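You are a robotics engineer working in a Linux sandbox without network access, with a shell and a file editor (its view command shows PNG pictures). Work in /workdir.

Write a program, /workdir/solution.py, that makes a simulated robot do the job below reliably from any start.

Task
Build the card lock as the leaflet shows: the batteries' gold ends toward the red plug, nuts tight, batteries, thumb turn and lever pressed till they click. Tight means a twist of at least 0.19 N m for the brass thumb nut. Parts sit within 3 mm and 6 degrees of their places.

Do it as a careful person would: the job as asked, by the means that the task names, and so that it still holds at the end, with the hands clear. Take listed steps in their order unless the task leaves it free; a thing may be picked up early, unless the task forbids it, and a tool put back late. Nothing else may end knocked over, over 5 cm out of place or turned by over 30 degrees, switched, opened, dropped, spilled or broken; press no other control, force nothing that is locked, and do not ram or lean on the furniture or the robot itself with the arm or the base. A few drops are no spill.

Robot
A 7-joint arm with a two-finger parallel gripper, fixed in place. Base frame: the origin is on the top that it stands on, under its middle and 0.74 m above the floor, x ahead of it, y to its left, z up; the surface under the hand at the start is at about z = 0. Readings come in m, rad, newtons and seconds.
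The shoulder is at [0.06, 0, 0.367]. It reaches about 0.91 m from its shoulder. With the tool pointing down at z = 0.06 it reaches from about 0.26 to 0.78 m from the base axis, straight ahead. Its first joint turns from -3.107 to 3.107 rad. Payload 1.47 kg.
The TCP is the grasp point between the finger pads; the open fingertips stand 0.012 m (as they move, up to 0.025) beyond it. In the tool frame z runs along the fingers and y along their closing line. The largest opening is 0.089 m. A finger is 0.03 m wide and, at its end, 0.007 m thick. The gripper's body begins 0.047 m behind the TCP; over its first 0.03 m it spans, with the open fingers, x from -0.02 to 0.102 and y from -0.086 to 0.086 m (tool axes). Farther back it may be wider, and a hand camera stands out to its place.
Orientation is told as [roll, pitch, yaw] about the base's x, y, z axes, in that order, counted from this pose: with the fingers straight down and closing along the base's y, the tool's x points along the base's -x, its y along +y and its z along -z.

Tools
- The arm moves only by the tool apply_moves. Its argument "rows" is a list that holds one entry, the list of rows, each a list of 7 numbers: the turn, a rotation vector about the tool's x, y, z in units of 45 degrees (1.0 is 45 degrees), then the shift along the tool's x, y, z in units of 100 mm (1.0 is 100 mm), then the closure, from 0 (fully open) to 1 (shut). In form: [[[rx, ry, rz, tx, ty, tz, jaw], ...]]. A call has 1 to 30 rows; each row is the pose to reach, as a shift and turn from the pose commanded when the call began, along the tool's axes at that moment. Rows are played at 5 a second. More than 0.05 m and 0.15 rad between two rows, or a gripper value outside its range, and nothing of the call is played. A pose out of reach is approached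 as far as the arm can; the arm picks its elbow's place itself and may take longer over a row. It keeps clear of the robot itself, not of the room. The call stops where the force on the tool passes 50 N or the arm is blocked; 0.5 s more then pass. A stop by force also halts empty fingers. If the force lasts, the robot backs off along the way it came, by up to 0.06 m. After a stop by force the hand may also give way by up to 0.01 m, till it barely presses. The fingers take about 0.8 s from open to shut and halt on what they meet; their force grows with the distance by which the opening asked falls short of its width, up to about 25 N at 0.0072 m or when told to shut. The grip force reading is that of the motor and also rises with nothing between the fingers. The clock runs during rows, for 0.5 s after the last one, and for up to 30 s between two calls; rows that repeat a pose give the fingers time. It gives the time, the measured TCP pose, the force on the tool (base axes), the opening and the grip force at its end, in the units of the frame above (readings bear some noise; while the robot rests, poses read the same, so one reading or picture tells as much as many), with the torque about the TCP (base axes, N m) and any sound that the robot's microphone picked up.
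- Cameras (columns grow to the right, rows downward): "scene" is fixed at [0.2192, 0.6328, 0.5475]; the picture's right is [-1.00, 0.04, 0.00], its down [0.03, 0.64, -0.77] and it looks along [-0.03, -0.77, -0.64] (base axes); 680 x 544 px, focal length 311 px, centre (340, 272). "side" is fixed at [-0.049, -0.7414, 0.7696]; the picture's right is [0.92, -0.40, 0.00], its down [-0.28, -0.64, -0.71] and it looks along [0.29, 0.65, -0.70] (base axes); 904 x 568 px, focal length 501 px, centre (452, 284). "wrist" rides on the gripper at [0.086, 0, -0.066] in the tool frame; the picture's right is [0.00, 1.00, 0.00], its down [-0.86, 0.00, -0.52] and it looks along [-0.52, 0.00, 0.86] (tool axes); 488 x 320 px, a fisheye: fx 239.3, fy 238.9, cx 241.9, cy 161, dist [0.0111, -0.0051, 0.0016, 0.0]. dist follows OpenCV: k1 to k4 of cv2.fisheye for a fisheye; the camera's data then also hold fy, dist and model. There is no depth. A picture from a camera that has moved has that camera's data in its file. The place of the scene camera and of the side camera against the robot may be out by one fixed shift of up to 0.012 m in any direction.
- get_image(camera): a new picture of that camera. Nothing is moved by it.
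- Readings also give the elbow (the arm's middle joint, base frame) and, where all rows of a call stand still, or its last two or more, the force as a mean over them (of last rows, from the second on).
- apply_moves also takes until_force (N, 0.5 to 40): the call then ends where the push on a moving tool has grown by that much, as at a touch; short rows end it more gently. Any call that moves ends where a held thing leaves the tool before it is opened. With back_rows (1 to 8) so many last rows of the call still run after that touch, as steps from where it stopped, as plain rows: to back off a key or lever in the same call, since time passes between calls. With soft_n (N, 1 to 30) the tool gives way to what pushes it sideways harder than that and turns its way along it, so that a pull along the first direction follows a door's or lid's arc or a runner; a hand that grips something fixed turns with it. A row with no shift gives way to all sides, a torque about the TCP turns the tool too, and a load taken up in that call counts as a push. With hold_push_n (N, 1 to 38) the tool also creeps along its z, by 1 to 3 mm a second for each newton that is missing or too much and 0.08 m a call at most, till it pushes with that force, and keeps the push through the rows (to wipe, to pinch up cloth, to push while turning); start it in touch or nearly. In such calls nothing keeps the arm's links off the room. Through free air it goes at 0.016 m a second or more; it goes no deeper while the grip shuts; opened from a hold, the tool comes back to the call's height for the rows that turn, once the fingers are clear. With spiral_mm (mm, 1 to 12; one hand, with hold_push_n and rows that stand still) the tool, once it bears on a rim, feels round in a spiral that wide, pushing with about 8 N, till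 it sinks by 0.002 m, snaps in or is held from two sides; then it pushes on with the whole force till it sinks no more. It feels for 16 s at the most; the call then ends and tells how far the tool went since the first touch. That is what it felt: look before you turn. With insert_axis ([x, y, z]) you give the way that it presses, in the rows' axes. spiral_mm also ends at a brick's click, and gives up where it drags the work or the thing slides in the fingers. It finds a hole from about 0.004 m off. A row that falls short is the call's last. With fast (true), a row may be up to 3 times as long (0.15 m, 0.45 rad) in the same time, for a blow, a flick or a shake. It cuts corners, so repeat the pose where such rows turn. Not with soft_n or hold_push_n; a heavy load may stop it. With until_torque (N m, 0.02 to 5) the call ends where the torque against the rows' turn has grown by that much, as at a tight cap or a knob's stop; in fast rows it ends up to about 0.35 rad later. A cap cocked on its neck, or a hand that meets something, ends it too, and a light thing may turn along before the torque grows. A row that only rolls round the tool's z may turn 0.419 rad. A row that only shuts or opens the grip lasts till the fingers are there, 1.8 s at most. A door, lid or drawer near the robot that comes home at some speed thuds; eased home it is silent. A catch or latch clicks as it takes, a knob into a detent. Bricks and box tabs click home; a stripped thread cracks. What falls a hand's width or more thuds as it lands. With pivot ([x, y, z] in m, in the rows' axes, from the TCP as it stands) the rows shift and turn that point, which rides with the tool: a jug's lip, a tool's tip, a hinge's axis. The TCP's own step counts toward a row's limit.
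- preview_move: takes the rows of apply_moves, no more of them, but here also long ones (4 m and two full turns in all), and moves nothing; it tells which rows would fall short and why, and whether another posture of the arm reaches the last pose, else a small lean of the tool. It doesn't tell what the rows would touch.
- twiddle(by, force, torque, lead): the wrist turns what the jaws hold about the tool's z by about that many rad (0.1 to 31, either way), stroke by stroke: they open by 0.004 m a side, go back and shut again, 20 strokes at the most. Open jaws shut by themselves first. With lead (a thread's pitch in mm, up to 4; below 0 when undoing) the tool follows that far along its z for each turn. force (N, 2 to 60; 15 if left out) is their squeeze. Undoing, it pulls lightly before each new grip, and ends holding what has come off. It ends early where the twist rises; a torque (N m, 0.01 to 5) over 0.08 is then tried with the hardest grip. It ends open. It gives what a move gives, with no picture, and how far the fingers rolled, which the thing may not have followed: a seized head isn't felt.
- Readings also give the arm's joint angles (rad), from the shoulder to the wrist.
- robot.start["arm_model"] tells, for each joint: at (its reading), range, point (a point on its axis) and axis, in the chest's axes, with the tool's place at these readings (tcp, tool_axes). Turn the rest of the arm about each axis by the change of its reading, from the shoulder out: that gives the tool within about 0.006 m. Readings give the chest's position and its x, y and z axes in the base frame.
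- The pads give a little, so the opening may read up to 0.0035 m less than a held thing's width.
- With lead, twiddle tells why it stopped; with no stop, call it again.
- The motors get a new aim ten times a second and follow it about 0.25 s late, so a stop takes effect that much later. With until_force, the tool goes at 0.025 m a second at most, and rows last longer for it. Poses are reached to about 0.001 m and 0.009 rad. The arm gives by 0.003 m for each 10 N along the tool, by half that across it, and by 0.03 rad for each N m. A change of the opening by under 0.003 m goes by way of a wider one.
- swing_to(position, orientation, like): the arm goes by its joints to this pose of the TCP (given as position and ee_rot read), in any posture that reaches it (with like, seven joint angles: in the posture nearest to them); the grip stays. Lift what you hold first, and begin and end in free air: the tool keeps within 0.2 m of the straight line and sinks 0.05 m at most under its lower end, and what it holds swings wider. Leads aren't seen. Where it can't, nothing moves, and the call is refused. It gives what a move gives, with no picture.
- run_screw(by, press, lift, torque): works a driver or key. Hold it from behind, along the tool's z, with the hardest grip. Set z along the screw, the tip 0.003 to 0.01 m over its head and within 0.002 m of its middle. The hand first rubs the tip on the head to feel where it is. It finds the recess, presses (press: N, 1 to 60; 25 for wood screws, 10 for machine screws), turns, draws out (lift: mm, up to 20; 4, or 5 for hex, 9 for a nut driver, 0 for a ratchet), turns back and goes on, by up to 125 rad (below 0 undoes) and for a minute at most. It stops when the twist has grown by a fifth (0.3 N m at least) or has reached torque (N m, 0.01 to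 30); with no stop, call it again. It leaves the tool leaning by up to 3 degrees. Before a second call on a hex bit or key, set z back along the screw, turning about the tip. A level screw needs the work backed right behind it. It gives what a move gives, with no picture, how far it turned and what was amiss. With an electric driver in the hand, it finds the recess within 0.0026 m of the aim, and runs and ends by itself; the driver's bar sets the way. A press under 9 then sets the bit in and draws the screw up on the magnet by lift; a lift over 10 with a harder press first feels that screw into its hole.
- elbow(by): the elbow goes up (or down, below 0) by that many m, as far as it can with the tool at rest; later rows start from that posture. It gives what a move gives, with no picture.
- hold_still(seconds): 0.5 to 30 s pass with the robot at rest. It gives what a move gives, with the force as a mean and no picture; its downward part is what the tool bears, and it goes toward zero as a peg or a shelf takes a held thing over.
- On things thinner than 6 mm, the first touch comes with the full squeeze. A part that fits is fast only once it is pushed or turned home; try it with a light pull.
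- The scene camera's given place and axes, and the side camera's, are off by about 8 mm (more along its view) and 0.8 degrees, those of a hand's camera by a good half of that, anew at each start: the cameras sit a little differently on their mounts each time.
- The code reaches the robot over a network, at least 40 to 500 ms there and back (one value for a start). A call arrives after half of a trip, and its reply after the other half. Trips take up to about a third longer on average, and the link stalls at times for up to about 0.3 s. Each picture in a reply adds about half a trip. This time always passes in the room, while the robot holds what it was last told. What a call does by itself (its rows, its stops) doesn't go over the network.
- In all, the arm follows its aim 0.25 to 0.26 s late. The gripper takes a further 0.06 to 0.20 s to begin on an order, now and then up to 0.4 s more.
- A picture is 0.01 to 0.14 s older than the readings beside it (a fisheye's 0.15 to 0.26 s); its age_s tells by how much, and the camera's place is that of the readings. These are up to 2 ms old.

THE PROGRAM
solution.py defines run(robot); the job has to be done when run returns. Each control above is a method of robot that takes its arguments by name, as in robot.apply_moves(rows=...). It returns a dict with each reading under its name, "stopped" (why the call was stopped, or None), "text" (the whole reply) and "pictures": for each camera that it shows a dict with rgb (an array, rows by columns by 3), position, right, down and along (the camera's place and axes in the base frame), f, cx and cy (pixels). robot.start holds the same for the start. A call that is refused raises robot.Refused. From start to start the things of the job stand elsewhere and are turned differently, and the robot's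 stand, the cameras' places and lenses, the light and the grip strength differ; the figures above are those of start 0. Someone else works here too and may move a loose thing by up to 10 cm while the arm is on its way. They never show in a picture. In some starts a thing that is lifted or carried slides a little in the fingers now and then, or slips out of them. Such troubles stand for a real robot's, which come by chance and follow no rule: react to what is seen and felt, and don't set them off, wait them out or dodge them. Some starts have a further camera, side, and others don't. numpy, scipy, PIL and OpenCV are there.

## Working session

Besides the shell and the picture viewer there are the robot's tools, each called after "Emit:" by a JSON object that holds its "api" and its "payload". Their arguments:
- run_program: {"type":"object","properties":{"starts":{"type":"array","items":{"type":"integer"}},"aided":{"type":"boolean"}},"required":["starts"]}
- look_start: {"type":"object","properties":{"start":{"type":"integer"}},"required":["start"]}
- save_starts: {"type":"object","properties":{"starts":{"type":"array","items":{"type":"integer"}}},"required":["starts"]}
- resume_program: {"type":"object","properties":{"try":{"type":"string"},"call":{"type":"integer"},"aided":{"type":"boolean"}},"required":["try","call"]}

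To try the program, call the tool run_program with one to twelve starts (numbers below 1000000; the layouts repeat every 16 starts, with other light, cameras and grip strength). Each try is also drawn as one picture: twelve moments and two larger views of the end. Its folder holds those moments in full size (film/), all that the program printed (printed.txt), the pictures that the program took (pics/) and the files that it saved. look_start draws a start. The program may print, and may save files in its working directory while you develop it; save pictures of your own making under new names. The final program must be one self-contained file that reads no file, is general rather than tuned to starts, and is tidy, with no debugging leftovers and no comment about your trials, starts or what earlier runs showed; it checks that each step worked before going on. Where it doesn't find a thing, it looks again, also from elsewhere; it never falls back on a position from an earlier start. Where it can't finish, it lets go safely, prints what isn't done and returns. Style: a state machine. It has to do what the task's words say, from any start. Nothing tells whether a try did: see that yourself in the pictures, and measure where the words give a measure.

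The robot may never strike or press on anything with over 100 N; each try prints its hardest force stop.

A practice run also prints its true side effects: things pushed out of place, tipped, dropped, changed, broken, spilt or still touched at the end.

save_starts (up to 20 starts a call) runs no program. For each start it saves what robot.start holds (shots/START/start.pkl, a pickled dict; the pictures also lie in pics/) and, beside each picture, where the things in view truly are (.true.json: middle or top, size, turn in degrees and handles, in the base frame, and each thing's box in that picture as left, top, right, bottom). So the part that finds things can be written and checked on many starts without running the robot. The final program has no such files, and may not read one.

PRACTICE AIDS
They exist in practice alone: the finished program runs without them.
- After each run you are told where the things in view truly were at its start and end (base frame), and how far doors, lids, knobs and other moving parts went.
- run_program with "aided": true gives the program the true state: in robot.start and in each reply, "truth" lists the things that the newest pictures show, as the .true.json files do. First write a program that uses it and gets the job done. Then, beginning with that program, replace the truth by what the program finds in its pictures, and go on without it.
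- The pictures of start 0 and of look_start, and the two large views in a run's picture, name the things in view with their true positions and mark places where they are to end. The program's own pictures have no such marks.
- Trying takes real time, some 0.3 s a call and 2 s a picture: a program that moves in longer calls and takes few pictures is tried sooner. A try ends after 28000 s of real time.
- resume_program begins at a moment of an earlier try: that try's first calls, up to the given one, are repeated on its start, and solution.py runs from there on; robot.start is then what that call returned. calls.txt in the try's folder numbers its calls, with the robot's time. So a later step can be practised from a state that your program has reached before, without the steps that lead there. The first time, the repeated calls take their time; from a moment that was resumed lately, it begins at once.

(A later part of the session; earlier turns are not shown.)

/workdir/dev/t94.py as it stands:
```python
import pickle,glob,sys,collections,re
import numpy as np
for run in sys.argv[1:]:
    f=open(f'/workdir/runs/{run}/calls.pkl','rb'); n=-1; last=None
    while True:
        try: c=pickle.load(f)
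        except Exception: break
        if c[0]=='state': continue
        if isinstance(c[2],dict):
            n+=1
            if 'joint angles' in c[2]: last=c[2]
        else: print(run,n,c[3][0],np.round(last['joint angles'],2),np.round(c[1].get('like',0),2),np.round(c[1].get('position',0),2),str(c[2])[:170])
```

Emit:
{"api": "run_program", "payload": {"starts": [97,101,104,106,111,98,114,99,100,103,109,110], "aided": true}}

```text
start 97: the program ran to its end; ended at 1712 s after 841 calls; force stops 0; side effects: none; picture: runs/033_start97/film.png
truly, at the start (base frame, m): square spindle middle [0.236, -0.41, 0.027], turned -90.0 degrees; brass cam middle [0.44, -0.645, 0.006], turned -97.0 degrees; motor unit middle [0.176, -0.364, 0.009], turned -8.0 degrees; reader board middle [0.198, 0.358, 0.007], turned 165.0 degrees; battery holder middle [0.235, 0.226, 0.009], turned -71.0 degrees; lock cover middle [0.396, -0.162, 0.014], turned 87.0 degrees; blue battery middle [0.313, 0.246, 0.007], turned 64.0 degrees; blue battery middle [0.329, 0.148, 0.011], turned -17.0 degrees; blue battery middle [0.463, 0.168, 0.007], turned 83.0 degrees; blue battery middle [0.426, 0.259, 0.007], turned 89.0 degrees; brass thumb nut middle [0.488, 0.226, 0.007], turned 9.0 degrees; brass thumb nut middle [0.111, -0.541, 0.007], turned -128.0 degrees; thumb turn middle [0.235, -0.603, 0.014], turned -63.0 degrees; lever handle middle [0.39, -0.493, 0.02], turned 73.0 degrees; leaflet middle [0.567, -0.146, 0.133], turned -86.0 degrees
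truly, at the end (base frame, m): square spindle middle [0.334, -0.451, 0.023], turned -23.0 degrees; brass cam middle [0.562, 0.277, 0.006], turned -86.0 degrees; motor unit middle [0.285, 0.35, 0.009], turned -90.0 degrees; reader board middle [0.198, 0.358, 0.007], turned 165.0 degrees; battery holder middle [0.235, 0.225, 0.009], turned -71.0 degrees; lock cover middle [0.111, -0.544, 0.014], turned 60.0 degrees; blue battery middle [0.313, 0.246, 0.007], turned 64.0 degrees; blue battery middle [0.329, 0.148, 0.011], turned -17.0 degrees; blue battery middle [0.472, 0.167, 0.007], turned 83.0 degrees; blue battery middle [0.313, 0.334, 0.007], turned 68.0 degrees; brass thumb nut middle [0.41, -0.325, 0.007], turned -112.0 degrees; brass thumb nut middle [0.111, -0.541, 0.007], turned -128.0 degrees; thumb turn middle [0.256, -0.472, 0.011], turned 121.0 degrees; lever handle middle [0.075, -0.39, 0.02], turned 45.0 degrees; leaflet middle [0.549, -0.179, 0.133], turned -84.0 degrees
Setback: a pose was out of reach
Setback: dropped on purpose
Setback: no way to the lever
recovered lever
Setback: dropped on purpose
Setback: no grasp for the spindle
Setback: a pose was out of reach
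Setback: a pose was out of reach
Setback: a pose was out of reach
Setback: a pose was out of reach
Setback: a pose was out of reach
Setback: a pose was out of reach
Setback: a pose was out of reach
Setback: a pose was out of reach
Setback: a pose was out of reach
gave up spindle
Setback: dropped on purpose
recovered motor unit
Setback: dropped on purpose
Setback: the fingers closed to 0 mm on the cam
recovered cam
Setback: dropped on purpose
recovered cover
Setback: no way to put the cover down
Setback: no way to put the cover down
Setback: no way to put the cover down
Setback: no way to put the cover down
Setback: no way to put the cover down
Setback: no way to put the cover down
Setback: no way to put the cover down
Setback: no way to put the cover down
Setback: no way to put the cover down
Setback: no way to put the cover down
gave up cover
Setback: dropped on purpose
Setback: a pose was out of reach
recovered nut
Setback: no way to put the nut down
Setback: no way to put the nut down
recovered nut
Setback: dropped on purpose
TIME CAP
Not done: thumb turn not fitted, battery holder not fitted, reader board not fitted, battery not fitted

start 101: the program ran to its end; ended at 1703 s after 792 calls; force stops 0; side effects: none; picture: runs/033_start101/film.png
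truly, at the start (base frame, m): square spindle middle [0.236, -0.36, 0.027], turned -90.0 degrees; brass cam middle [0.504, -0.398, 0.006], turned 23.0 degrees; motor unit middle [0.088, -0.524, 0.009], turned -66.0 degrees; reader board middle [0.507, 0.335, 0.007], turned 168.0 degrees; battery holder middle [0.238, 0.31, 0.009], turned 96.0 degrees; lock cover middle [0.407, -0.137, 0.014], turned 81.0 degrees; blue battery middle [0.243, 0.144, 0.007], turned -22.0 degrees; blue battery middle [0.151, 0.237, 0.007], turned 137.0 degrees; blue battery middle [0.465, 0.225, 0.007], turned -124.0 degrees; blue battery middle [0.162, -0.129, 0.007], turned 29.0 degrees; brass thumb nut middle [0.425, 0.096, 0.007], turned 128.0 degrees; brass thumb nut middle [0.348, -0.615, 0.007], turned -97.0 degrees; thumb turn middle [0.099, -0.261, 0.014], turned -66.0 degrees; lever handle middle [0.219, -0.444, 0.02], turned -74.0 degrees; leaflet middle [0.587, -0.069, 0.133], turned -90.0 degrees
truly, at the end (base frame, m): square spindle middle [0.309, -0.5, 0.023], turned -135.0 degrees; brass cam middle [0.56, 0.249, 0.006], turned 90.0 degrees; motor unit middle [0.185, -0.501, 0.009], turned -135.0 degrees; reader board middle [0.507, 0.335, 0.007], turned 168.0 degrees; battery holder middle [0.234, 0.317, 0.009], turned 88.0 degrees; lock cover middle [0.437, -0.451, 0.014], turned 135.0 degrees; blue battery middle [0.409, -0.303, 0.007], turned 135.0 degrees; blue battery middle [-0.096, 0.064, 0.007], turned 125.0 degrees; blue battery middle [0.465, 0.225, 0.007], turned -124.0 degrees; blue battery middle [0.162, -0.129, 0.007], turned 29.0 degrees; brass thumb nut middle [0.384, 0.001, 0.007], turned 99.0 degrees; brass thumb nut middle [0.348, -0.615,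 0.007], turned -97.0 degrees; thumb turn middle [0.099, -0.261, 0.014], turned -66.0 degrees; lever handle middle [0.402, 0.435, 0.02], turned 45.0 degrees
Setback: dropped on purpose
Setback: the part slipped out of the fingers
Setback: the fingers closed to 0 mm on the spindle
recovered spindle
Setback: dropped on purpose
recovered lever
Setback: the part slipped out of the fingers
Setback: dropped on purpose
recovered motor unit
Setback: dropped on purpose
recovered cam
Setback: dropped on purpose
recovered cover
Setback: dropped on purpose
recovered nut
Setback: dropped on purpose
recovered battery
TIME CAP
Not done: thumb turn not fitted, reader board not fitted, battery holder not fitted

start 104: the program ran to its end; ended at 1718 s after 755 calls; force stops 0; side effects: none; picture: runs/033_start104/film.png
truly, at the start (base frame, m): square spindle middle [0.236, -0.51, 0.027], turned -90.0 degrees; brass cam middle [0.32, -0.563, 0.006], turned -78.0 degrees; motor unit middle [0.098, -0.387, 0.009], turned 136.0 degrees; reader board middle [0.449, 0.047, 0.007], turned 145.0 degrees; battery holder middle [0.253, 0.074, 0.009], turned -72.0 degrees; lock cover middle [0.385, -0.311, 0.014], turned -85.0 degrees; blue battery middle [0.438, 0.241, 0.007], turned -74.0 degrees; blue battery middle [0.355, -0.098, 0.007], turned -86.0 degrees; blue battery middle [0.13, 0.258, 0.007], turned -13.0 degrees; blue battery middle [0.343, 0.235, 0.007], turned -180.0 degrees; brass thumb nut middle [0.354, 0.166, 0.007], turned -47.0 degrees; brass thumb nut middle [0.225, -0.65, 0.007], turned -106.0 degrees; thumb turn middle [0.423, -0.551, 0.014], turned 34.0 degrees; lever handle middle [0.407, -0.636, 0.02], turned 89.0 degrees; leaflet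 middle [0.589, -0.245, 0.133], turned -90.0 degrees
truly, at the end (base frame, m): square spindle middle [0.27, -0.259, 0.051], turned -22.0 degrees; brass cam middle [0.345, -0.312, 0.017], turned -73.0 degrees; motor unit middle [0.035, -0.501, 0.009], turned -90.0 degrees; reader board middle [0.449, 0.047, 0.007], turned 145.0 degrees; battery holder middle [0.253, 0.074, 0.009], turned -72.0 degrees; lock cover middle [0.386, -0.311, 0.014], turned -85.0 degrees; blue battery middle [0.438, 0.242, 0.007], turned -74.0 degrees; blue battery middle [0.355, -0.098, 0.007], turned -86.0 degrees; blue battery middle [0.13, 0.258, 0.007], turned -13.0 degrees; blue battery middle [0.343, 0.235, 0.007], turned -180.0 degrees; brass thumb nut middle [0.354, 0.166, 0.007], turned -47.0 degrees; brass thumb nut middle [0.225, -0.65, 0.007], turned -106.0 degrees; thumb turn middle [0.423, -0.551, 0.014], turned 34.0 degrees; lever handle middle [0.122, -0.287, 0.02], turned -45.0 degrees; leaflet middle [0.589, -0.245, 0.133], turned -90.0 degrees
Setback: the part slipped out of the fingers
Setback: dropped on purpose
recovered motor unit
Setback: dropped on purpose
Setback: no grasp for the cam
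Setback: no grasp for the cam
Setback: no grasp for the cam
Setback: no grasp for the cam
Setback: no grasp for the cam
Setback: no grasp for the cam
Setback: no grasp for the cam
Setback: no grasp for the cam
Setback: no grasp for the cam
Setback: no grasp for the cam
gave up cam
Setback: the part slipped out of the fingers
Setback: dropped on purpose
Setback: no grasp for the lever
Setback: the fingers closed to 0 mm on the lever
recovered lever
Setback: dropped on purpose
TIME CAP
Not done: spindle not fitted, cover not fitted, reader board not fitted, nut not fitted, battery holder not fitted, thumb turn not fitted, battery not fitted

start 106: the program ran to its end; ended at 1704 s after 763 calls; force stops 0; side effects: none; picture: runs/033_start106/film.png
truly, at the start (base frame, m): square spindle middle [0.236, -0.41, 0.027], turned -90.0 degrees; brass cam middle [0.247, -0.572, 0.006], turned 95.0 degrees; motor unit middle [0.404, -0.529, 0.009], turned -42.0 degrees; reader board middle [0.21, 0.309, 0.007], turned 114.0 degrees; battery holder middle [0.163, 0.142, 0.009], turned -90.0 degrees; lock cover middle [0.413, -0.147, 0.014], turned 94.0 degrees; blue battery middle [0.343, 0.285, 0.007], turned -123.0 degrees; blue battery middle [0.215, 0.391, 0.007], turned 166.0 degrees; blue battery middle [0.399, 0.138, 0.01], turned -44.0 degrees; blue battery middle [0.447, 0.074, 0.007], turned 15.0 degrees; brass thumb nut middle [0.519, 0.1, 0.007], turned -104.0 degrees; brass thumb nut middle [0.376, -0.349, 0.007], turned -45.0 degrees; thumb turn middle [0.096, -0.261, 0.014], turned 2.0 degrees; lever handle middle [0.27, -0.488, 0.02], turned -60.0 degrees; leaflet middle [0.588, -0.178, 0.133], turned -88.0 degrees
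truly, at the end (base frame, m): square spindle middle [0.352, 0.343, 0.004], turned 45.0 degrees; brass cam middle [0.31, 0.4, 0.006], turned 134.0 degrees; motor unit middle [0.46, 0.402, 0.009], turned -135.0 degrees; reader board middle [0.198, 0.296, 0.007], turned 113.0 degrees; battery holder middle [0.163, 0.142, 0.009], turned -90.0 degrees; lock cover middle [0.335, 0.296, 0.02], turned -19.0 degrees; blue battery middle [0.343, 0.285, 0.007], turned -123.0 degrees; blue battery middle [0.215, 0.391, 0.007], turned 166.0 degrees; blue battery middle [0.399, 0.138, 0.01], turned -44.0 degrees; blue battery middle [0.447, 0.074, 0.007], turned 15.0 degrees; brass thumb nut middle [0.519, 0.1, 0.007], turned -104.0 degrees; brass thumb nut middle [0.376, -0.349, 0.007], turned -45.0 degrees; thumb turn middle [0.096, -0.261, 0.014], turned 2.0 degrees; lever handle middle [0.086, 0.35, 0.02], turned 90.0 degrees; leaflet middle [0.588, -0.178, 0.133], turned -88.0 degrees
Setback: the fingers closed to 49 mm on the motor unit
Setback: dropped on purpose
recovered motor unit
Setback: dropped on purpose
recovered lever
Setback: dropped on purpose
recovered cam
Setback: dropped on purpose
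Setback: the hand was stopped: stopped in row 7: the force on the tool changed by as much as was asked; the commanded pose now lies on the row's line, as far along as the tool got
Setback: the hand was stopped: stopped in row 7: the force on the tool changed by as much as was asked; the commanded pose now lies on the row's line, as far along as the tool got
Setback: the hand was stopped: stopped in row 7: the force on the tool changed by as much as was asked; the commanded pose now lies on the row's line, as far along as the tool got
Setback: the fingers closed to 0 mm on the spindle
Setback: the hand was stopped: stopped in row 5: the force on the tool changed by as much as was asked; the commanded pose now lies on the row's line, as far along as the tool got
Setback: the hand was stopped: stopped in row 5: the force on the tool changed by as much as was asked; the commanded pose now lies on the row's line, as far along as the tool got
Setback: the hand was stopped: stopped in row 6: the force on the tool changed by as much as was asked; the commanded pose now lies on the row's line, as far along as the tool got
Setback: the fingers closed to 0 mm on the spindle
Setback: the fingers closed to 0 mm on the spindle
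Setback: the hand was stopped: stopped in row 5: the force on the tool changed by as much as was asked; the commanded pose now lies on the row's line, as far along as the tool got
gave up spindle
Setback: dropped on purpose
TIME CAP
Not done: cover not fitted, battery holder not fitted, battery not fitted, thumb turn not fitted, reader board not fitted, nut not fitted

start 111: the program ran to its end; ended at 1703 s after 787 calls; force stops 1, the hardest at 50 N; side effects: kl turn is still touched; picture: runs/033_start111/film.png
truly, at the start (base frame, m): square spindle middle [0.236, -0.41, 0.027], turned -90.0 degrees; brass cam middle [0.136, -0.241, 0.006], turned -29.0 degrees; motor unit middle [0.166, -0.527, 0.009], turned -37.0 degrees; reader board middle [0.479, 0.156, 0.007], turned -138.0 degrees; battery holder middle [0.192, 0.144, 0.009], turned -67.0 degrees; lock cover middle [0.41, -0.21, 0.014], turned -88.0 degrees; blue battery middle [0.486, 0.242, 0.007], turned -155.0 degrees; blue battery middle [0.263, 0.215, 0.007], turned -97.0 degrees; blue battery middle [0.384, 0.307, 0.007], turned 155.0 degrees; blue battery middle [0.201, 0.365, 0.007], turned -53.0 degrees; brass thumb nut middle [0.365, 0.362, 0.007], turned -44.0 degrees; brass thumb nut middle [0.34, -0.543, 0.007], turned -110.0 degrees; thumb turn middle [0.29, -0.382, 0.014], turned 155.0 degrees; lever handle middle [0.507, -0.424, 0.02], turned -175.0 degrees; leaflet middle [0.583, -0.122, 0.133], turned -92.0 degrees
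truly, at the end (base frame, m): square spindle middle [0.661, -0.285, 0.004], turned -123.0 degrees; brass cam middle [0.244, -0.517, 0.006], turned -140.0 degrees; motor unit middle [0.085, -0.324, 0.009], turned -135.0 degrees; reader board middle [0.462, 0.177, 0.007], turned -110.0 degrees; battery holder middle [0.192, 0.144, 0.009], turned -67.0 degrees; lock cover middle [0.261, -0.397, 0.042], turned -71.0 degrees; blue battery middle [0.486, 0.242, 0.007], turned -155.0 degrees; blue battery middle [0.263, 0.215, 0.007], turned -97.0 degrees; blue battery middle [0.384, 0.307, 0.007], turned 155.0 degrees; blue battery middle [0.201, 0.365, 0.007], turned -53.0 degrees; brass thumb nut middle [0.365, 0.362, 0.007], turned -44.0 degrees; brass thumb nut middle [0.341, -0.543, 0.007], turned -110.0 degrees; thumb turn middle [0.314, -0.416, 0.011], turned -74.0 degrees; lever handle middle [0.507, -0.424, 0.02], turned -175.0 degrees
tback: a pose was out of reach
Setback: a pose was out of reach
Setback: a pose was out of reach
Setback: a pose was out of reach
Setback: a pose was out of reach
Setback: a pose was out of reach
Setback: a pose was out of reach
gave up lever
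Setback: dropped on purpose
Setback: the hand was stopped: stopped in row 3: the force on the tool changed by as much as was asked; the commanded pose now lies on the row's line, as far along as the tool got
Setback: the fingers closed to 0 mm on the spindle
Setback: the hand was stopped: stopped in row 3: the force on the tool changed by as much as was asked; the commanded pose now lies on the row's line, as far along as the tool got
Setback: the hand was stopped: stopped in row 5: the force on the tool changed by as much as was asked; the commanded pose now lies on the row's line, as far along as the tool got
Setback: the fingers closed to 0 mm on the spindle
Setback: the hand was stopped: stopped in row 7: the force on the tool changed by as much as was asked; the commanded pose now lies on the row's line, as far along as the tool got
Setback: the fingers closed to 0 mm on the spindle
Setback: the hand was stopped: stopped in row 3: the force on the tool changed by as much as was asked; the commanded pose now lies on the row's line, as far along as the tool got
Setback: the fingers closed to 0 mm on the spindle
Setback: the hand was stopped: stopped in row 3: the force on the tool changed by as much as was asked; the commanded pose now lies on the row's line, as far along as the tool got
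gave up spindle
Setback: dropped on purpose
Setback: the fingers closed to 0 mm on the motor unit
recovered motor unit
Setback: dropped on purpose
recovered cam
Setback: dropped on purpose
Setback: no way to put the cover down
Setback: no way to put the cover down
Setback: no way to put the cover down
Setback: no way to put the cover down
Setback: no way to put the cover down
Setback: no way to put the cover down
Setback: no way to put the cover down
Setback: no way to put the cover down
Setback: no way to put the cover down
Setback: no way to put the cover down
gave up cover
Setback: the hand was stopped: stopped in row 3: the force on the tool passed its limit at 50 N (the readings are from after the stop); the commanded pose is now the measured one
Setback: the fingers closed to 0 mm on the thumb turn
TIME CAP
Not done: thumb turn not fitted, battery holder not fitted, battery not fitted, reader board not fitted, nut not fitted

start 98: the program ran to its end; ended at 1367 s after 577 calls; force stops 0; side effects: none; picture: runs/033_start98/film.png
truly, at the start (base frame, m): square spindle middle [0.186, -0.46, 0.027], turned -90.0 degrees; brass cam middle [0.168, -0.547, 0.006], turned 172.0 degrees; motor unit middle [0.104, -0.462, 0.009], turned 103.0 degrees; reader board middle [0.069, 0.245, 0.007], turned 142.0 degrees; battery holder middle [0.179, 0.079, 0.009], turned -92.0 degrees; lock cover middle [0.383, -0.198, 0.014], turned -92.0 degrees; blue battery middle [0.226, 0.112, 0.007], turned 125.0 degrees; blue battery middle [0.372, 0.003, 0.007], turned -157.0 degrees; blue battery middle [0.151, -0.058, 0.007], turned -126.0 degrees; blue battery middle [0.436, 0.107, 0.007], turned -61.0 degrees; brass thumb nut middle [0.222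, 0.257, 0.007], turned -37.0 degrees; brass thumb nut middle [0.363, -0.5, 0.007], turned -143.0 degrees; thumb turn middle [0.133, -0.361, 0.014], turned 74.0 degrees; lever handle middle [0.47, -0.57, 0.02], turned -100.0 degrees; leaflet middle [0.538, -0.215, 0.133], turned -90.0 degrees
truly, at the end (base frame, m): square spindle middle [0.226, -0.3, 0.07], turned -91.0 degrees; brass cam middle [0.226, -0.3, 0.064], turned 176.0 degrees; motor unit middle [0.226, -0.251, 0.056], turned 90.0 degrees; reader board middle [0.226, -0.208, 0.059], turned -90.0 degrees; battery holder middle [0.225, -0.126, 0.056], turned -90.0 degrees; lock cover middle [0.383, -0.198, 0.014], turned -92.0 degrees; blue battery middle [0.211, -0.153, 0.058], turned -90.0 degrees; blue battery middle [0.21, -0.099, 0.058], turned -90.0 degrees; blue battery middle [0.151, -0.058, 0.007], turned -126.0 degrees; blue battery middle [0.241, -0.099, 0.058], turned -91.0 degrees; brass thumb nut middle [0.222, 0.257, 0.007], turned -37.0 degrees; brass thumb nut middle [0.363, -0.5, 0.007], turned -143.0 degrees; thumb turn middle [0.133, -0.361, 0.014], turned 74.0 degrees; lever handle middle [0.47, -0.57, 0.02], turned -100.0 degrees; leaflet middle [0.538, -0.215, 0.133], turned -90.0 degrees
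Setback: no way to put the battery holder down
Setback: no way to the battery
Setback: no way to the battery
Setback: no way to the battery
Setback: no way to the battery
Setback: no way to the battery
Setback: no way to the battery
Setback: a pose was out of reach
Setback: no way to the battery
Setback: no way to the battery
Setback: no way to the battery
Setback: no way to the battery
Not done: battery not fitted, cover not fitted, nut not fitted, nut not fitted, thumb turn not fitted, lever not fitted

start 114: the program ran to its end; ended at 1140 s after 533 calls; force stops 0; side effects: none; picture: runs/033_start114/film.png
truly, at the start (base frame, m): square spindle middle [0.186, -0.46, 0.027], turned -90.0 degrees; brass cam middle [0.168, -0.547, 0.006], turned 172.0 degrees; motor unit middle [0.104, -0.462, 0.009], turned 103.0 degrees; reader board middle [0.069, 0.245, 0.007], turned 142.0 degrees; battery holder middle [0.179, 0.079, 0.009], turned -92.0 degrees; lock cover middle [0.383, -0.198, 0.014], turned -92.0 degrees; blue battery middle [0.226, 0.112, 0.007], turned 125.0 degrees; blue battery middle [0.372, 0.003, 0.007], turned -157.0 degrees; blue battery middle [0.151, -0.058, 0.007], turned -126.0 degrees; blue battery middle [0.436, 0.107, 0.007], turned -61.0 degrees; brass thumb nut middle [0.222, 0.257, 0.007], turned -37.0 degrees; brass thumb nut middle [0.363, -0.5, 0.007], turned -143.0 degrees; thumb turn middle [0.133, -0.361, 0.014], turned 74.0 degrees; lever handle middle [0.47, -0.57, 0.02], turned -100.0 degrees; leaflet middle [0.538, -0.215, 0.133], turned -90.0 degrees
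truly, at the end (base frame, m): square spindle middle [0.226, -0.3, 0.07], turned -90.0 degrees; brass cam middle [0.225, -0.3, 0.064], turned 180.0 degrees; motor unit middle [0.226, -0.251, 0.056], turned 90.0 degrees; reader board middle [0.226, -0.208, 0.059], turned -90.0 degrees; battery holder middle [0.226, -0.126, 0.056], turned -91.0 degrees; lock cover middle [0.383, -0.198, 0.014], turned -92.0 degrees; blue battery middle [0.183, 0.203, 0.007], turned -113.0 degrees; blue battery middle [0.211, -0.099, 0.058], turned -90.0 degrees; blue battery middle [0.151, -0.058, 0.007], turned -126.0 degrees; blue battery middle [0.242, -0.099, 0.058], turned -90.0 degrees; brass thumb nut middle [0.222, 0.257, 0.007], turned -37.0 degrees; brass thumb nut middle [0.363, -0.5, 0.007], turned -143.0 degrees; thumb turn middle [0.133, -0.361, 0.014], turned 74.0 degrees; lever handle middle [0.47, -0.57, 0.02], turned -100.0 degrees; leaflet middle [0.538, -0.215, 0.133], turned -90.0 degrees
Setback: no way to the battery
Setback: no way to the battery
Setback: no way to the battery
Setback: no way to the battery
Setback: no way to the battery
Setback: a pose was out of reach
Setback: no way to the battery
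Setback: a pose was out of reach
Setback: a pose was out of reach
Setback: a pose was out of reach
Setback: a pose was out of reach
Setback: a pose was out of reach
Not done: battery not fitted, battery not fitted, cover not fitted, nut not fitted, nut not fitted, thumb turn not fitted, lever not fitted

start 99: the program ran to its end; ended at 1655 s after 845 calls; force stops 0; side effects: none; picture: runs/033_start99/film.png
truly, at the start (base frame, m): square spindle middle [0.236, -0.46, 0.027], turned -90.0 degrees; brass cam middle [0.078, -0.255, 0.006], turned -167.0 degrees; motor unit middle [0.373, -0.617, 0.009], turned 157.0 degrees; reader board middle [0.466, 0.139, 0.007], turned -113.0 degrees; battery holder middle [0.201, 0.065, 0.009], turned -63.0 degrees; lock cover middle [0.429, -0.218, 0.014], turned -89.0 degrees; blue battery middle [0.425, 0.3, 0.007], turned -115.0 degrees; blue battery middle [0.316, 0.264, 0.007], turned -76.0 degrees; blue battery middle [0.166, 0.203, 0.007], turned -68.0 degrees; blue battery middle [0.288, 0.326, 0.007], turned -140.0 degrees; brass thumb nut middle [0.367, 0.229, 0.007], turned 53.0 degrees; brass thumb nut middle [0.132, -0.39, 0.007], turned 144.0 degrees; thumb turn middle [0.272, -0.601, 0.014], turned -159.0 degrees; lever handle middle [0.346, -0.439, 0.02], turned 17.0 degrees
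truly, at the end (base frame, m): square spindle middle [0.276, -0.3, 0.07], turned -88.0 degrees; brass cam middle [0.277, -0.3, 0.064], turned -178.0 degrees; motor unit middle [0.276, -0.25, 0.056], turned 90.0 degrees; reader board middle [0.276, -0.208, 0.059], turned -90.0 degrees; battery holder middle [0.276, -0.126, 0.056], turned -90.0 degrees; lock cover middle [0.276, -0.2, 0.06], turned -90.0 degrees; blue battery middle [0.261, -0.153, 0.058], turned -91.0 degrees; blue battery middle [0.261, -0.098, 0.058], turned -91.0 degrees; blue battery middle [0.291, -0.153, 0.058], turned -91.0 degrees; blue battery middle [0.291, -0.098, 0.058], turned -91.0 degrees; brass thumb nut middle [0.276, -0.057, 0.081], turned -22.0 degrees; brass thumb nut middle [0.276, -0.343, 0.081], turned 146.0 degrees; thumb turn middle [0.276, -0.25, 0.088], turned -90.0 degrees; lever handle middle [0.327, -0.3, 0.094], turned -90.0 degrees; leaflet middle [0.597, -0.221, 0.133], turned -89.0 degrees
Setback: the battery holder doesn't go on
The lock is built.

start 100: the program ran to its end; ended at 1435 s after 698 calls; force stops 1, the hardest at 50 N; side effects: none; picture: runs/033_start100/film.png
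truly, at the start (base frame, m): square spindle middle [0.236, -0.41, 0.027], turned -90.0 degrees; brass cam middle [0.083, -0.329, 0.006], turned -32.0 degrees; motor unit middle [0.232, -0.577, 0.009], turned -25.0 degrees; reader board middle [0.482, 0.227, 0.007], turned -174.0 degrees; battery holder middle [0.19, 0.06, 0.009], turned 64.0 degrees; lock cover middle [0.395, -0.167, 0.014], turned -93.0 degrees; blue battery middle [0.39, 0.021, 0.007], turned 1.0 degrees; blue battery middle [0.207, 0.225, 0.007], turned 110.0 degrees; blue battery middle [0.509, 0.105, 0.007], turned -132.0 degrees; blue battery middle [0.238, 0.381, 0.007], turned 14.0 degrees; brass thumb nut middle [0.514, 0.162, 0.007], turned -91.0 degrees; brass thumb nut middle [0.318, -0.444, 0.007], turned 51.0 degrees; thumb turn middle [0.104, -0.462, 0.014], turned -60.0 degrees; lever handle middle [0.416, -0.519, 0.02], turned 24.0 degrees; leaflet middle [0.584, -0.154, 0.133], turned -89.0 degrees
truly, at the end (base frame, m): square spindle middle [0.276, -0.25, 0.07], turned -91.0 degrees; brass cam middle [0.276, -0.249, 0.064], turned -3.0 degrees; motor unit middle [0.276, -0.199, 0.056], turned 90.0 degrees; reader board middle [0.277, -0.157, 0.059], turned -90.0 degrees; battery holder middle [0.275, -0.076, 0.056], turned -90.0 degrees; lock cover middle [0.276, -0.15, 0.06], turned -90.0 degrees; blue battery middle [0.261, -0.049, 0.058], turned -90.0 degrees; blue battery middle [0.261, -0.103, 0.058], turned -90.0 degrees; blue battery middle [0.291, -0.103, 0.058], turned -90.0 degrees; blue battery middle [0.291, -0.049, 0.058], turned -90.0 degrees; brass thumb nut middle [0.276, -0.007, 0.081], turned -113.0 degrees; brass thumb nut middle [0.276, -0.293,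 0.081], turned 24.0 degrees; thumb turn middle [0.276, -0.2, 0.088], turned -90.0 degrees; lever handle middle [0.327, -0.25, 0.094], turned -90.0 degrees; leaflet middle [0.584, -0.154, 0.133], turned -89.0 degrees
Setback: the part slipped out of the fingers
The lock is built.

start 103: the program ran to its end; ended at 1758 s after 826 calls; force stops 0; side effects: none; picture: runs/033_start103/film.png
truly, at the start (base frame, m): square spindle middle [0.236, -0.46, 0.027], turned -90.0 degrees; brass cam middle [0.294, -0.563, 0.006], turned 25.0 degrees; motor unit middle [0.162, -0.543, 0.009], turned -13.0 degrees; reader board middle [0.471, 0.183, 0.007], turned -163.0 degrees; battery holder middle [0.221, 0.315, 0.009], turned 97.0 degrees; lock cover middle [0.397, -0.238, 0.014], turned 95.0 degrees; blue battery middle [0.44, 0.112, 0.007], turned 158.0 degrees; blue battery middle [0.407, -0.036, 0.007], turned 130.0 degrees; blue battery middle [0.172, -0.006, 0.007], turned 58.0 degrees; blue battery middle [0.399, -0.006, 0.007], turned 1.0 degrees; brass thumb nut middle [0.533, 0.077, 0.007], turned 61.0 degrees; brass thumb nut middle [0.329, -0.665, 0.007], turned 18.0 degrees; thumb turn middle [0.127, -0.615, 0.014], turned 137.0 degrees; lever handle middle [0.115, -0.292, 0.02], turned 178.0 degrees
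truly, at the end (base frame, m): square spindle middle [0.276, -0.3, 0.07], turned -89.0 degrees; brass cam middle [0.276, -0.3, 0.064], turned 2.0 degrees; motor unit middle [0.277, -0.25, 0.056], turned 90.0 degrees; reader board middle [0.277, -0.208, 0.059], turned -90.0 degrees; battery holder middle [0.276, -0.127, 0.056], turned -90.0 degrees; lock cover middle [0.276, -0.2, 0.06], turned -90.0 degrees; blue battery middle [0.261, -0.099, 0.058], turned -90.0 degrees; blue battery middle [0.291, -0.099, 0.058], turned -91.0 degrees; blue battery middle [0.291, -0.154, 0.058], turned -90.0 degrees; blue battery middle [0.261, -0.154, 0.058], turned -90.0 degrees; brass thumb nut middle [0.276, -0.057, 0.081], turned 17.0 degrees; brass thumb nut middle [0.276, -0.343, 0.081], turned -4.0 degrees; thumb turn middle [0.276, -0.25, 0.088], turned 90.0 degrees; lever handle middle [0.326, -0.3, 0.094], turned -90.0 degrees; leaflet middle [0.572, -0.278, 0.133], turned -94.0 degrees
Setback: no way to the battery
Setback: no way to the battery
Setback: a pose was out of reach
Setback: no way to the battery
Setback: no way to the battery
Setback: no way to the battery
The lock is built.

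start 109: the program ran to its end; ended at 2622 s after 1303 calls; force stops 3, the hardest at 50 N; side effects: kl cover is still touched; picture: runs/033_start109/film.png
truly, at the start (base frame, m): square spindle middle [0.089, -0.245, 0.027], turned -135.0 degrees; brass cam middle [0.15, -0.281, 0.006], turned -145.0 degrees; motor unit middle [0.063, -0.411, 0.009], turned 117.0 degrees; reader board middle [0.486, 0.257, 0.007], turned 31.0 degrees; battery holder middle [0.469, 0.128, 0.009], turned 88.0 degrees; lock cover middle [0.322, -0.227, 0.014], turned -138.0 degrees; blue battery middle [0.785, 0.144, 0.007], turned 144.0 degrees; blue battery middle [0.647, 0.207, 0.007], turned -50.0 degrees; blue battery middle [0.68, 0.074, 0.007], turned 179.0 degrees; blue battery middle [0.255, 0.118, 0.007], turned -134.0 degrees; brass thumb nut middle [0.663, 0.139, 0.007], turned -35.0 degrees; brass thumb nut middle [-0.003, -0.424, 0.007], turned -32.0 degrees; thumb turn middle [0.169, -0.389, 0.014], turned -47.0 degrees; lever handle middle [0.035, -0.273, 0.02], turned 24.0 degrees; leaflet middle [0.507, -0.267, 0.133], turned -135.0 degrees
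truly, at the end (base frame, m): square spindle middle [0.23, -0.16, 0.07], turned -135.0 degrees; brass cam middle [0.231, -0.159, 0.064], turned -135.0 degrees; motor unit middle [0.266, -0.125, 0.056], turned -135.0 degrees; reader board middle [0.295, -0.095, 0.059], turned -135.0 degrees; battery holder middle [0.375, -0.057, 0.056], turned -135.0 degrees; lock cover middle [0.302, -0.088, 0.12], turned -134.0 degrees; blue battery middle [0.345, -0.066, 0.058], turned -134.0 degrees; blue battery middle [0.366, -0.011, 0.054], turned -135.0 degrees; blue battery middle [0.383, -0.027, 0.058], turned -134.0 degrees; blue battery middle [0.326, -0.045, 0.054], turned -135.0 degrees; brass thumb nut middle [0.663, 0.139, 0.007], turned -35.0 degrees; brass thumb nut middle [-0.003, -0.424, 0.007], turned -32.0 degrees; thumb turn middle [0.169, -0.389, 0.014], turned -47.0 degrees; lever handle middle [0.035, -0.273, 0.02], turned 24.0 degrees; leaflet middle [0.507, -0.267, 0.133], turned -135.0 degrees
Setback: the part slipped out of the fingers
Setback: the battery isn't on its seat
Setback: the part slipped out of the fingers
Setback: the battery isn't on its seat
Setback: the battery isn't on its seat
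Setback: the part slipped out of the fingers
Setback: the part slipped out of the fingers
Setback: the cover doesn't go on
Setback: the cover doesn't go on
TIME CAP
Not done: battery not clicked, battery not clicked, cover not fitted, nut not fitted, nut not fitted, thumb turn not fitted, lever not fitted

start 110: the program ran to its end; ended at 1395 s after 701 calls; force stops 0; side effects: none; picture: runs/033_start110/film.png
truly, at the start (base frame, m): square spindle middle [0.236, -0.11, 0.027], turned -90.0 degrees; brass cam middle [0.529, -0.101, 0.006], turned 48.0 degrees; motor unit middle [0.17, -0.082, 0.009], turned -134.0 degrees; reader board middle [0.354, 0.573, 0.007], turned 87.0 degrees; battery holder middle [0.154, 0.456, 0.009], turned -62.0 degrees; lock cover middle [0.378, 0.179, 0.014], turned -92.0 degrees; blue battery middle [0.464, 0.266, 0.007], turned -112.0 degrees; blue battery middle [0.489, 0.493, 0.007], turned 57.0 degrees; blue battery middle [0.157, 0.361, 0.007], turned -153.0 degrees; blue battery middle [0.212, 0.57, 0.007], turned -132.0 degrees; brass thumb nut middle [0.106, 0.56, 0.007], turned -45.0 degrees; brass thumb nut middle [0.314, -0.35, 0.007], turned 169.0 degrees; thumb turn middle [0.187, -0.27, 0.014], turned -106.0 degrees; lever handle middle [0.391, -0.156, 0.02], turned -143.0 degrees
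truly, at the end (base frame, m): square spindle middle [0.276, 0.05, 0.07], turned -89.0 degrees; brass cam middle [0.276, 0.051, 0.064], turned 91.0 degrees; motor unit middle [0.276, 0.1, 0.056], turned -90.0 degrees; reader board middle [0.276, 0.142, 0.059], turned -90.0 degrees; battery holder middle [0.276, 0.224, 0.056], turned -90.0 degrees; lock cover middle [0.276, 0.15, 0.06], turned -90.0 degrees; blue battery middle [0.261, 0.251, 0.058], turned -91.0 degrees; blue battery middle [0.291, 0.197, 0.058], turned -90.0 degrees; blue battery middle [0.261, 0.197, 0.058], turned -90.0 degrees; blue battery middle [0.291, 0.251, 0.058], turned -90.0 degrees; brass thumb nut middle [0.276, 0.007, 0.081], turned -125.0 degrees; brass thumb nut middle [0.276, 0.293, 0.081], turned -98.0 degrees; thumb turn middle [0.276, 0.1, 0.088], turned -90.0 degrees; lever handle middle [0.326, 0.051, 0.094], turned -90.0 degrees; leaflet middle [0.593, 0.157, 0.133], turned -91.0 degrees
The lock is built.
```

```bash
cd /workdir/dev
timeout 500 python3 t94.py 033_start98 033_start114 033_start103 | cut -c1-230 | awk 'NR%3==1' | head -50
```

```text
033_start98 276 set_down [ 0.14  0.33  0.74  2.48  1.71 -0.22 -1.14] [ 0.47  0.29  0.35  2.44  0.88  0.17 -0.61] [0.39 0.34 0.13] it found no way there; nothing moved
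033_start98 277 set_down [-0.31  0.42  1.21  2.38  2.02 -0.43 -1.54] [-0.19  0.16  1.01  2.46  1.4  -0.09 -0.92] [0.45 0.3  0.22] it found no way there; nothing moved
033_start98 278 set_down [-0.51  0.47  1.44  2.31  2.15 -0.56 -1.7 ] [-0.22  0.26  1.03  2.36  1.37 -0.18 -1.61] [0.48 0.31 0.23] it found no way there; nothing moved
033_start98 355 bring [ 0.12 -0.04 -0.41  2.72 -1.24  0.02 -0.03] [ 0.54  0.14 -1.07  2.61 -1.96 -0.36  0.2 ] [ 0.41 -0.06  0.16] it found no way there; nothing moved
033_start98 361 bring [ 0.13 -0.08 -0.58  2.67 -1.9   0.15  0.41] [ 0.27  0.11 -0.96  2.76 -2.85 -0.33  0.61] [ 0.21 -0.1   0.11] it found no way there; nothing moved
033_start98 363 bring [ 0.15 -0.24 -0.67  2.73 -1.83  0.    0.08] [ 0.06 -0.   -0.77  2.73 -2.67 -0.26  0.53] [ 0.28 -0.1   0.13] it found no way there; nothing moved
033_start114 289 set_down [ 0.14  0.28  0.72  2.52  1.76 -0.22 -1.47] [ 0.66  0.09  0.17  2.65  2.29 -0.07 -1.94] [0.33 0.19 0.12] it found no way there; nothing moved
033_start114 328 bring [ 1.48  0.66 -1.85  2.94  1.06  0.75  0.2 ] [ 1.5   0.48 -1.71  3.05  1.26  0.5   0.12] [ 0.23 -0.13  0.09] it found no way there; nothing moved
033_start103 342 choose [-2.06  0.6   1.73  2.62 -0.46  1.13 -2.42] [-2.13  0.43  1.51  2.98 -0.65  0.71 -2.46] [ 0.2  -0.03  0.08] it found no way there; nothing moved
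033_start103 345 choose [-2.13  0.6   1.77  2.76 -0.52  0.98 -2.21] [-2.13  0.43  1.51  2.98 -0.65  0.71 -2.46] [ 0.2  -0.03  0.08] it found no way there; nothing moved
033_start103 358 choose [-2.05  0.35  1.83  2.91 -0.18  0.64 -2.46] [-2.09  0.3   1.6   2.99 -0.43  0.67 -2.57] [ 0.2  -0.02  0.08] it found no way there; nothing moved
033_start103 363 choose [-2.28  0.65  1.61  2.87 -0.43  0.89 -2.56] [-2.09  0.3   1.6   2.99 -0.43  0.67 -2.57] [ 0.2  -0.02  0.08] it found no way there; nothing moved
033_start103 392 choose [-2.03  0.44  1.78  2.83 -0.25  0.84 -2.59] [-2.09  0.2   1.64  2.99 -0.23  0.63 -2.74] [ 0.2  -0.03  0.08] it found no way there; nothing moved
033_start103 405 choose [-0.48 -0.35  0.32  2.93 -0.05  1.1  -0.71] [-1.33  0.16  1.16  2.73 -0.21  1.24 -1.54] [ 0.18 -0.03  0.14] it found no way there; nothing moved
033_start103 410 choose [-2.1   0.5   1.7   2.91 -0.43  0.75 -2.33] [-2.07  0.45  1.48  2.97 -0.65  0.74 -2.43] [ 0.2  -0.02  0.08] it found no way there; nothing moved
033_start103 422 choose [-0.87  0.07  1.18  2.76 -0.22  0.81 -1.51] [-1.79  0.39  1.67  2.95 -0.55  0.83 -2.48] [0.2  0.02 0.1 ] it found no way there; nothing moved
033_start103 428 choose [-2.26  0.65  1.7   2.85 -0.48  1.   -2.34] [-2.06  0.31  1.56  2.98 -0.44  0.68 -2.57] [ 0.2  -0.02  0.08] it found no way there; nothing moved
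```

```bash
cd /workdir; for r in 033_start98 033_start114 033_start103 033_start97 033_start111; do echo == $r; grep -B2 "out of reach, appr" runs/$r/log.txt | grep -v "^--" | cut -c1-330 | head -12; done
```

```text
== 033_start98
#523 approach battery t1164 r2144
    pinch w49 cost 3.8 lean [9. 9.] lands 0.0
    #527 t1168 z70.8 F[ 0. -0.  0.] w56.9  {'out of reach, approached as far as the arm can': "row 1 (row 1: the arm would meet the robot's body; short by 0.008 m and 0.0 rad)"}
== 033_start114
#489 approach battery t1012 r1846
    pinch w48 cost 3.7 lean [10. 10.] lands 0.0
    #493 t1015 z74.1 F[ 0.  1. -1.] w63.8  {'out of reach, approached as far as the arm can': "row 1 (row 1: the arm would meet the robot's body; short by 0.01 m and 0.0 rad)"}
#514 approach battery t1128 r2191
    pinch w49 cost 3.5 lean [9. 9.] lands 0.0
    #518 t1131 z74.3 F[ 0. -0.  1.] w61.6  {'out of reach, approached as far as the arm can': "row 1 (row 1: the arm would meet the robot's body; short by 0.01 m and 0.0 rad)"}
  SETBACK a pose was out of reach
#518 recover battery t1131 r2195
    #520 t1134 z116.3 F[ 1. -0.  0.] w67.5  {'out of reach, approached as far as the arm can': "row 7 (row 7: the arm would meet the robot's body; short by 0.007 m and 0.0 rad)"}
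  SETBACK a pose was out of reach
#520 recover battery t1134 r2197
    #522 t1136 z116.2 F[ 0. -0. -0.] w73.7  {'out of reach, approached as far as the arm can': "row 1 (row 1: the arm would meet the robot's body; short by 0.007 m and 0.0 rad)"}
== 033_start103
#374 approach battery t654 r892
    pinch w51 cost 1.8 lean [27. 27.] lands 0.0
    #378 t658 z59.0 F[ 0. -1. -1.] w58.6  {'out of reach, approached as far as the arm can': "row 2 (row 2: the arm would meet the robot's body; short by 0.006 m and 0.0 rad)"}
== 033_start97
#73 choose lever t141 r240
#75 approach lever t148 r246
    #78 t154 z105.5 F[ 1.  0. -0.] w32.4  {'out of reach, approached as far as the arm can': 'row 13 (row 13: joint 7 at its end (1 is at the shoulder); short by 0.001 m and 0.087 rad)'}
#281 set_down spindle t581 r726
    pinch w8 cost 2.5 lean [47. 43.] lands 0.0
    #289 t596 z56.2 F[ 0. -0. -1.] w22.2  {'out of reach, approached as far as the arm can': 'row 2 (row 2: the arm is stretched; short by 0.014 m and 0.0 rad)'}
  SETBACK a pose was out of reach
#289 recover spindle t596 r738
    #291 t598 z61.4 F[ 0. -0. -1.] w28.3  {'out of reach, approached as far as the arm can': 'row 2 (row 2: the arm is stretched; short by 0.009 m and 0.0 rad)'}
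  SETBACK a pose was out of reach
#291 recover spindle t598 r739
    #293 t601 z63.7 F[ 0.  0. -0.] w34.2  {'out of reach, approached as far as the arm can': 'row 1 (row 1: the arm is stretched; short by 0.005 m and 0.0 rad)'}
== 033_start111
#74 approach lever t168 r282
    pinch w16 cost 1.6 lean [32. 32.] lands 0.0
    #81 t187 z98.0 F[ 0. -1. -1.] w27.2  {'out of reach, approached as far as the arm can': 'row 30 (row 30: joint 7 at its end (1 is at the shoulder); short by 0.001 m and 0.07 rad)'}
  SETBACK a pose was out of reach
#81 recover lever t187 r308
    #83 t189 z110.9 F[-0. -0.  0.] w33.3  {'out of reach, approached as far as the arm can': 'row 3 (row 3: joint 7 at its end (1 is at the shoulder); short by 0.007 m and 0.0 rad)'}
  SETBACK a pose was out of reach
#83 recover lever t189 r310
    #85 t192 z114.0 F[ 0. -1.  0.] w39.1  {'out of reach, approached as far as the arm can': 'row 1 (row 1: joint 7 at its end (1 is at the shoulder); short by 0.004 m and 0.0 rad)'}
  SETBACK a pose was out of reach
#85 recover lever t192 r311
    #87 t194 z120.0 F[ 0. -0.  0.] w45.1  {'out of reach, approached as far as the arm can': 'row 2 (row 2: joint 7 at its end (1 is at the shoulder); short by 0.008 m and 0.0 rad)'}
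```

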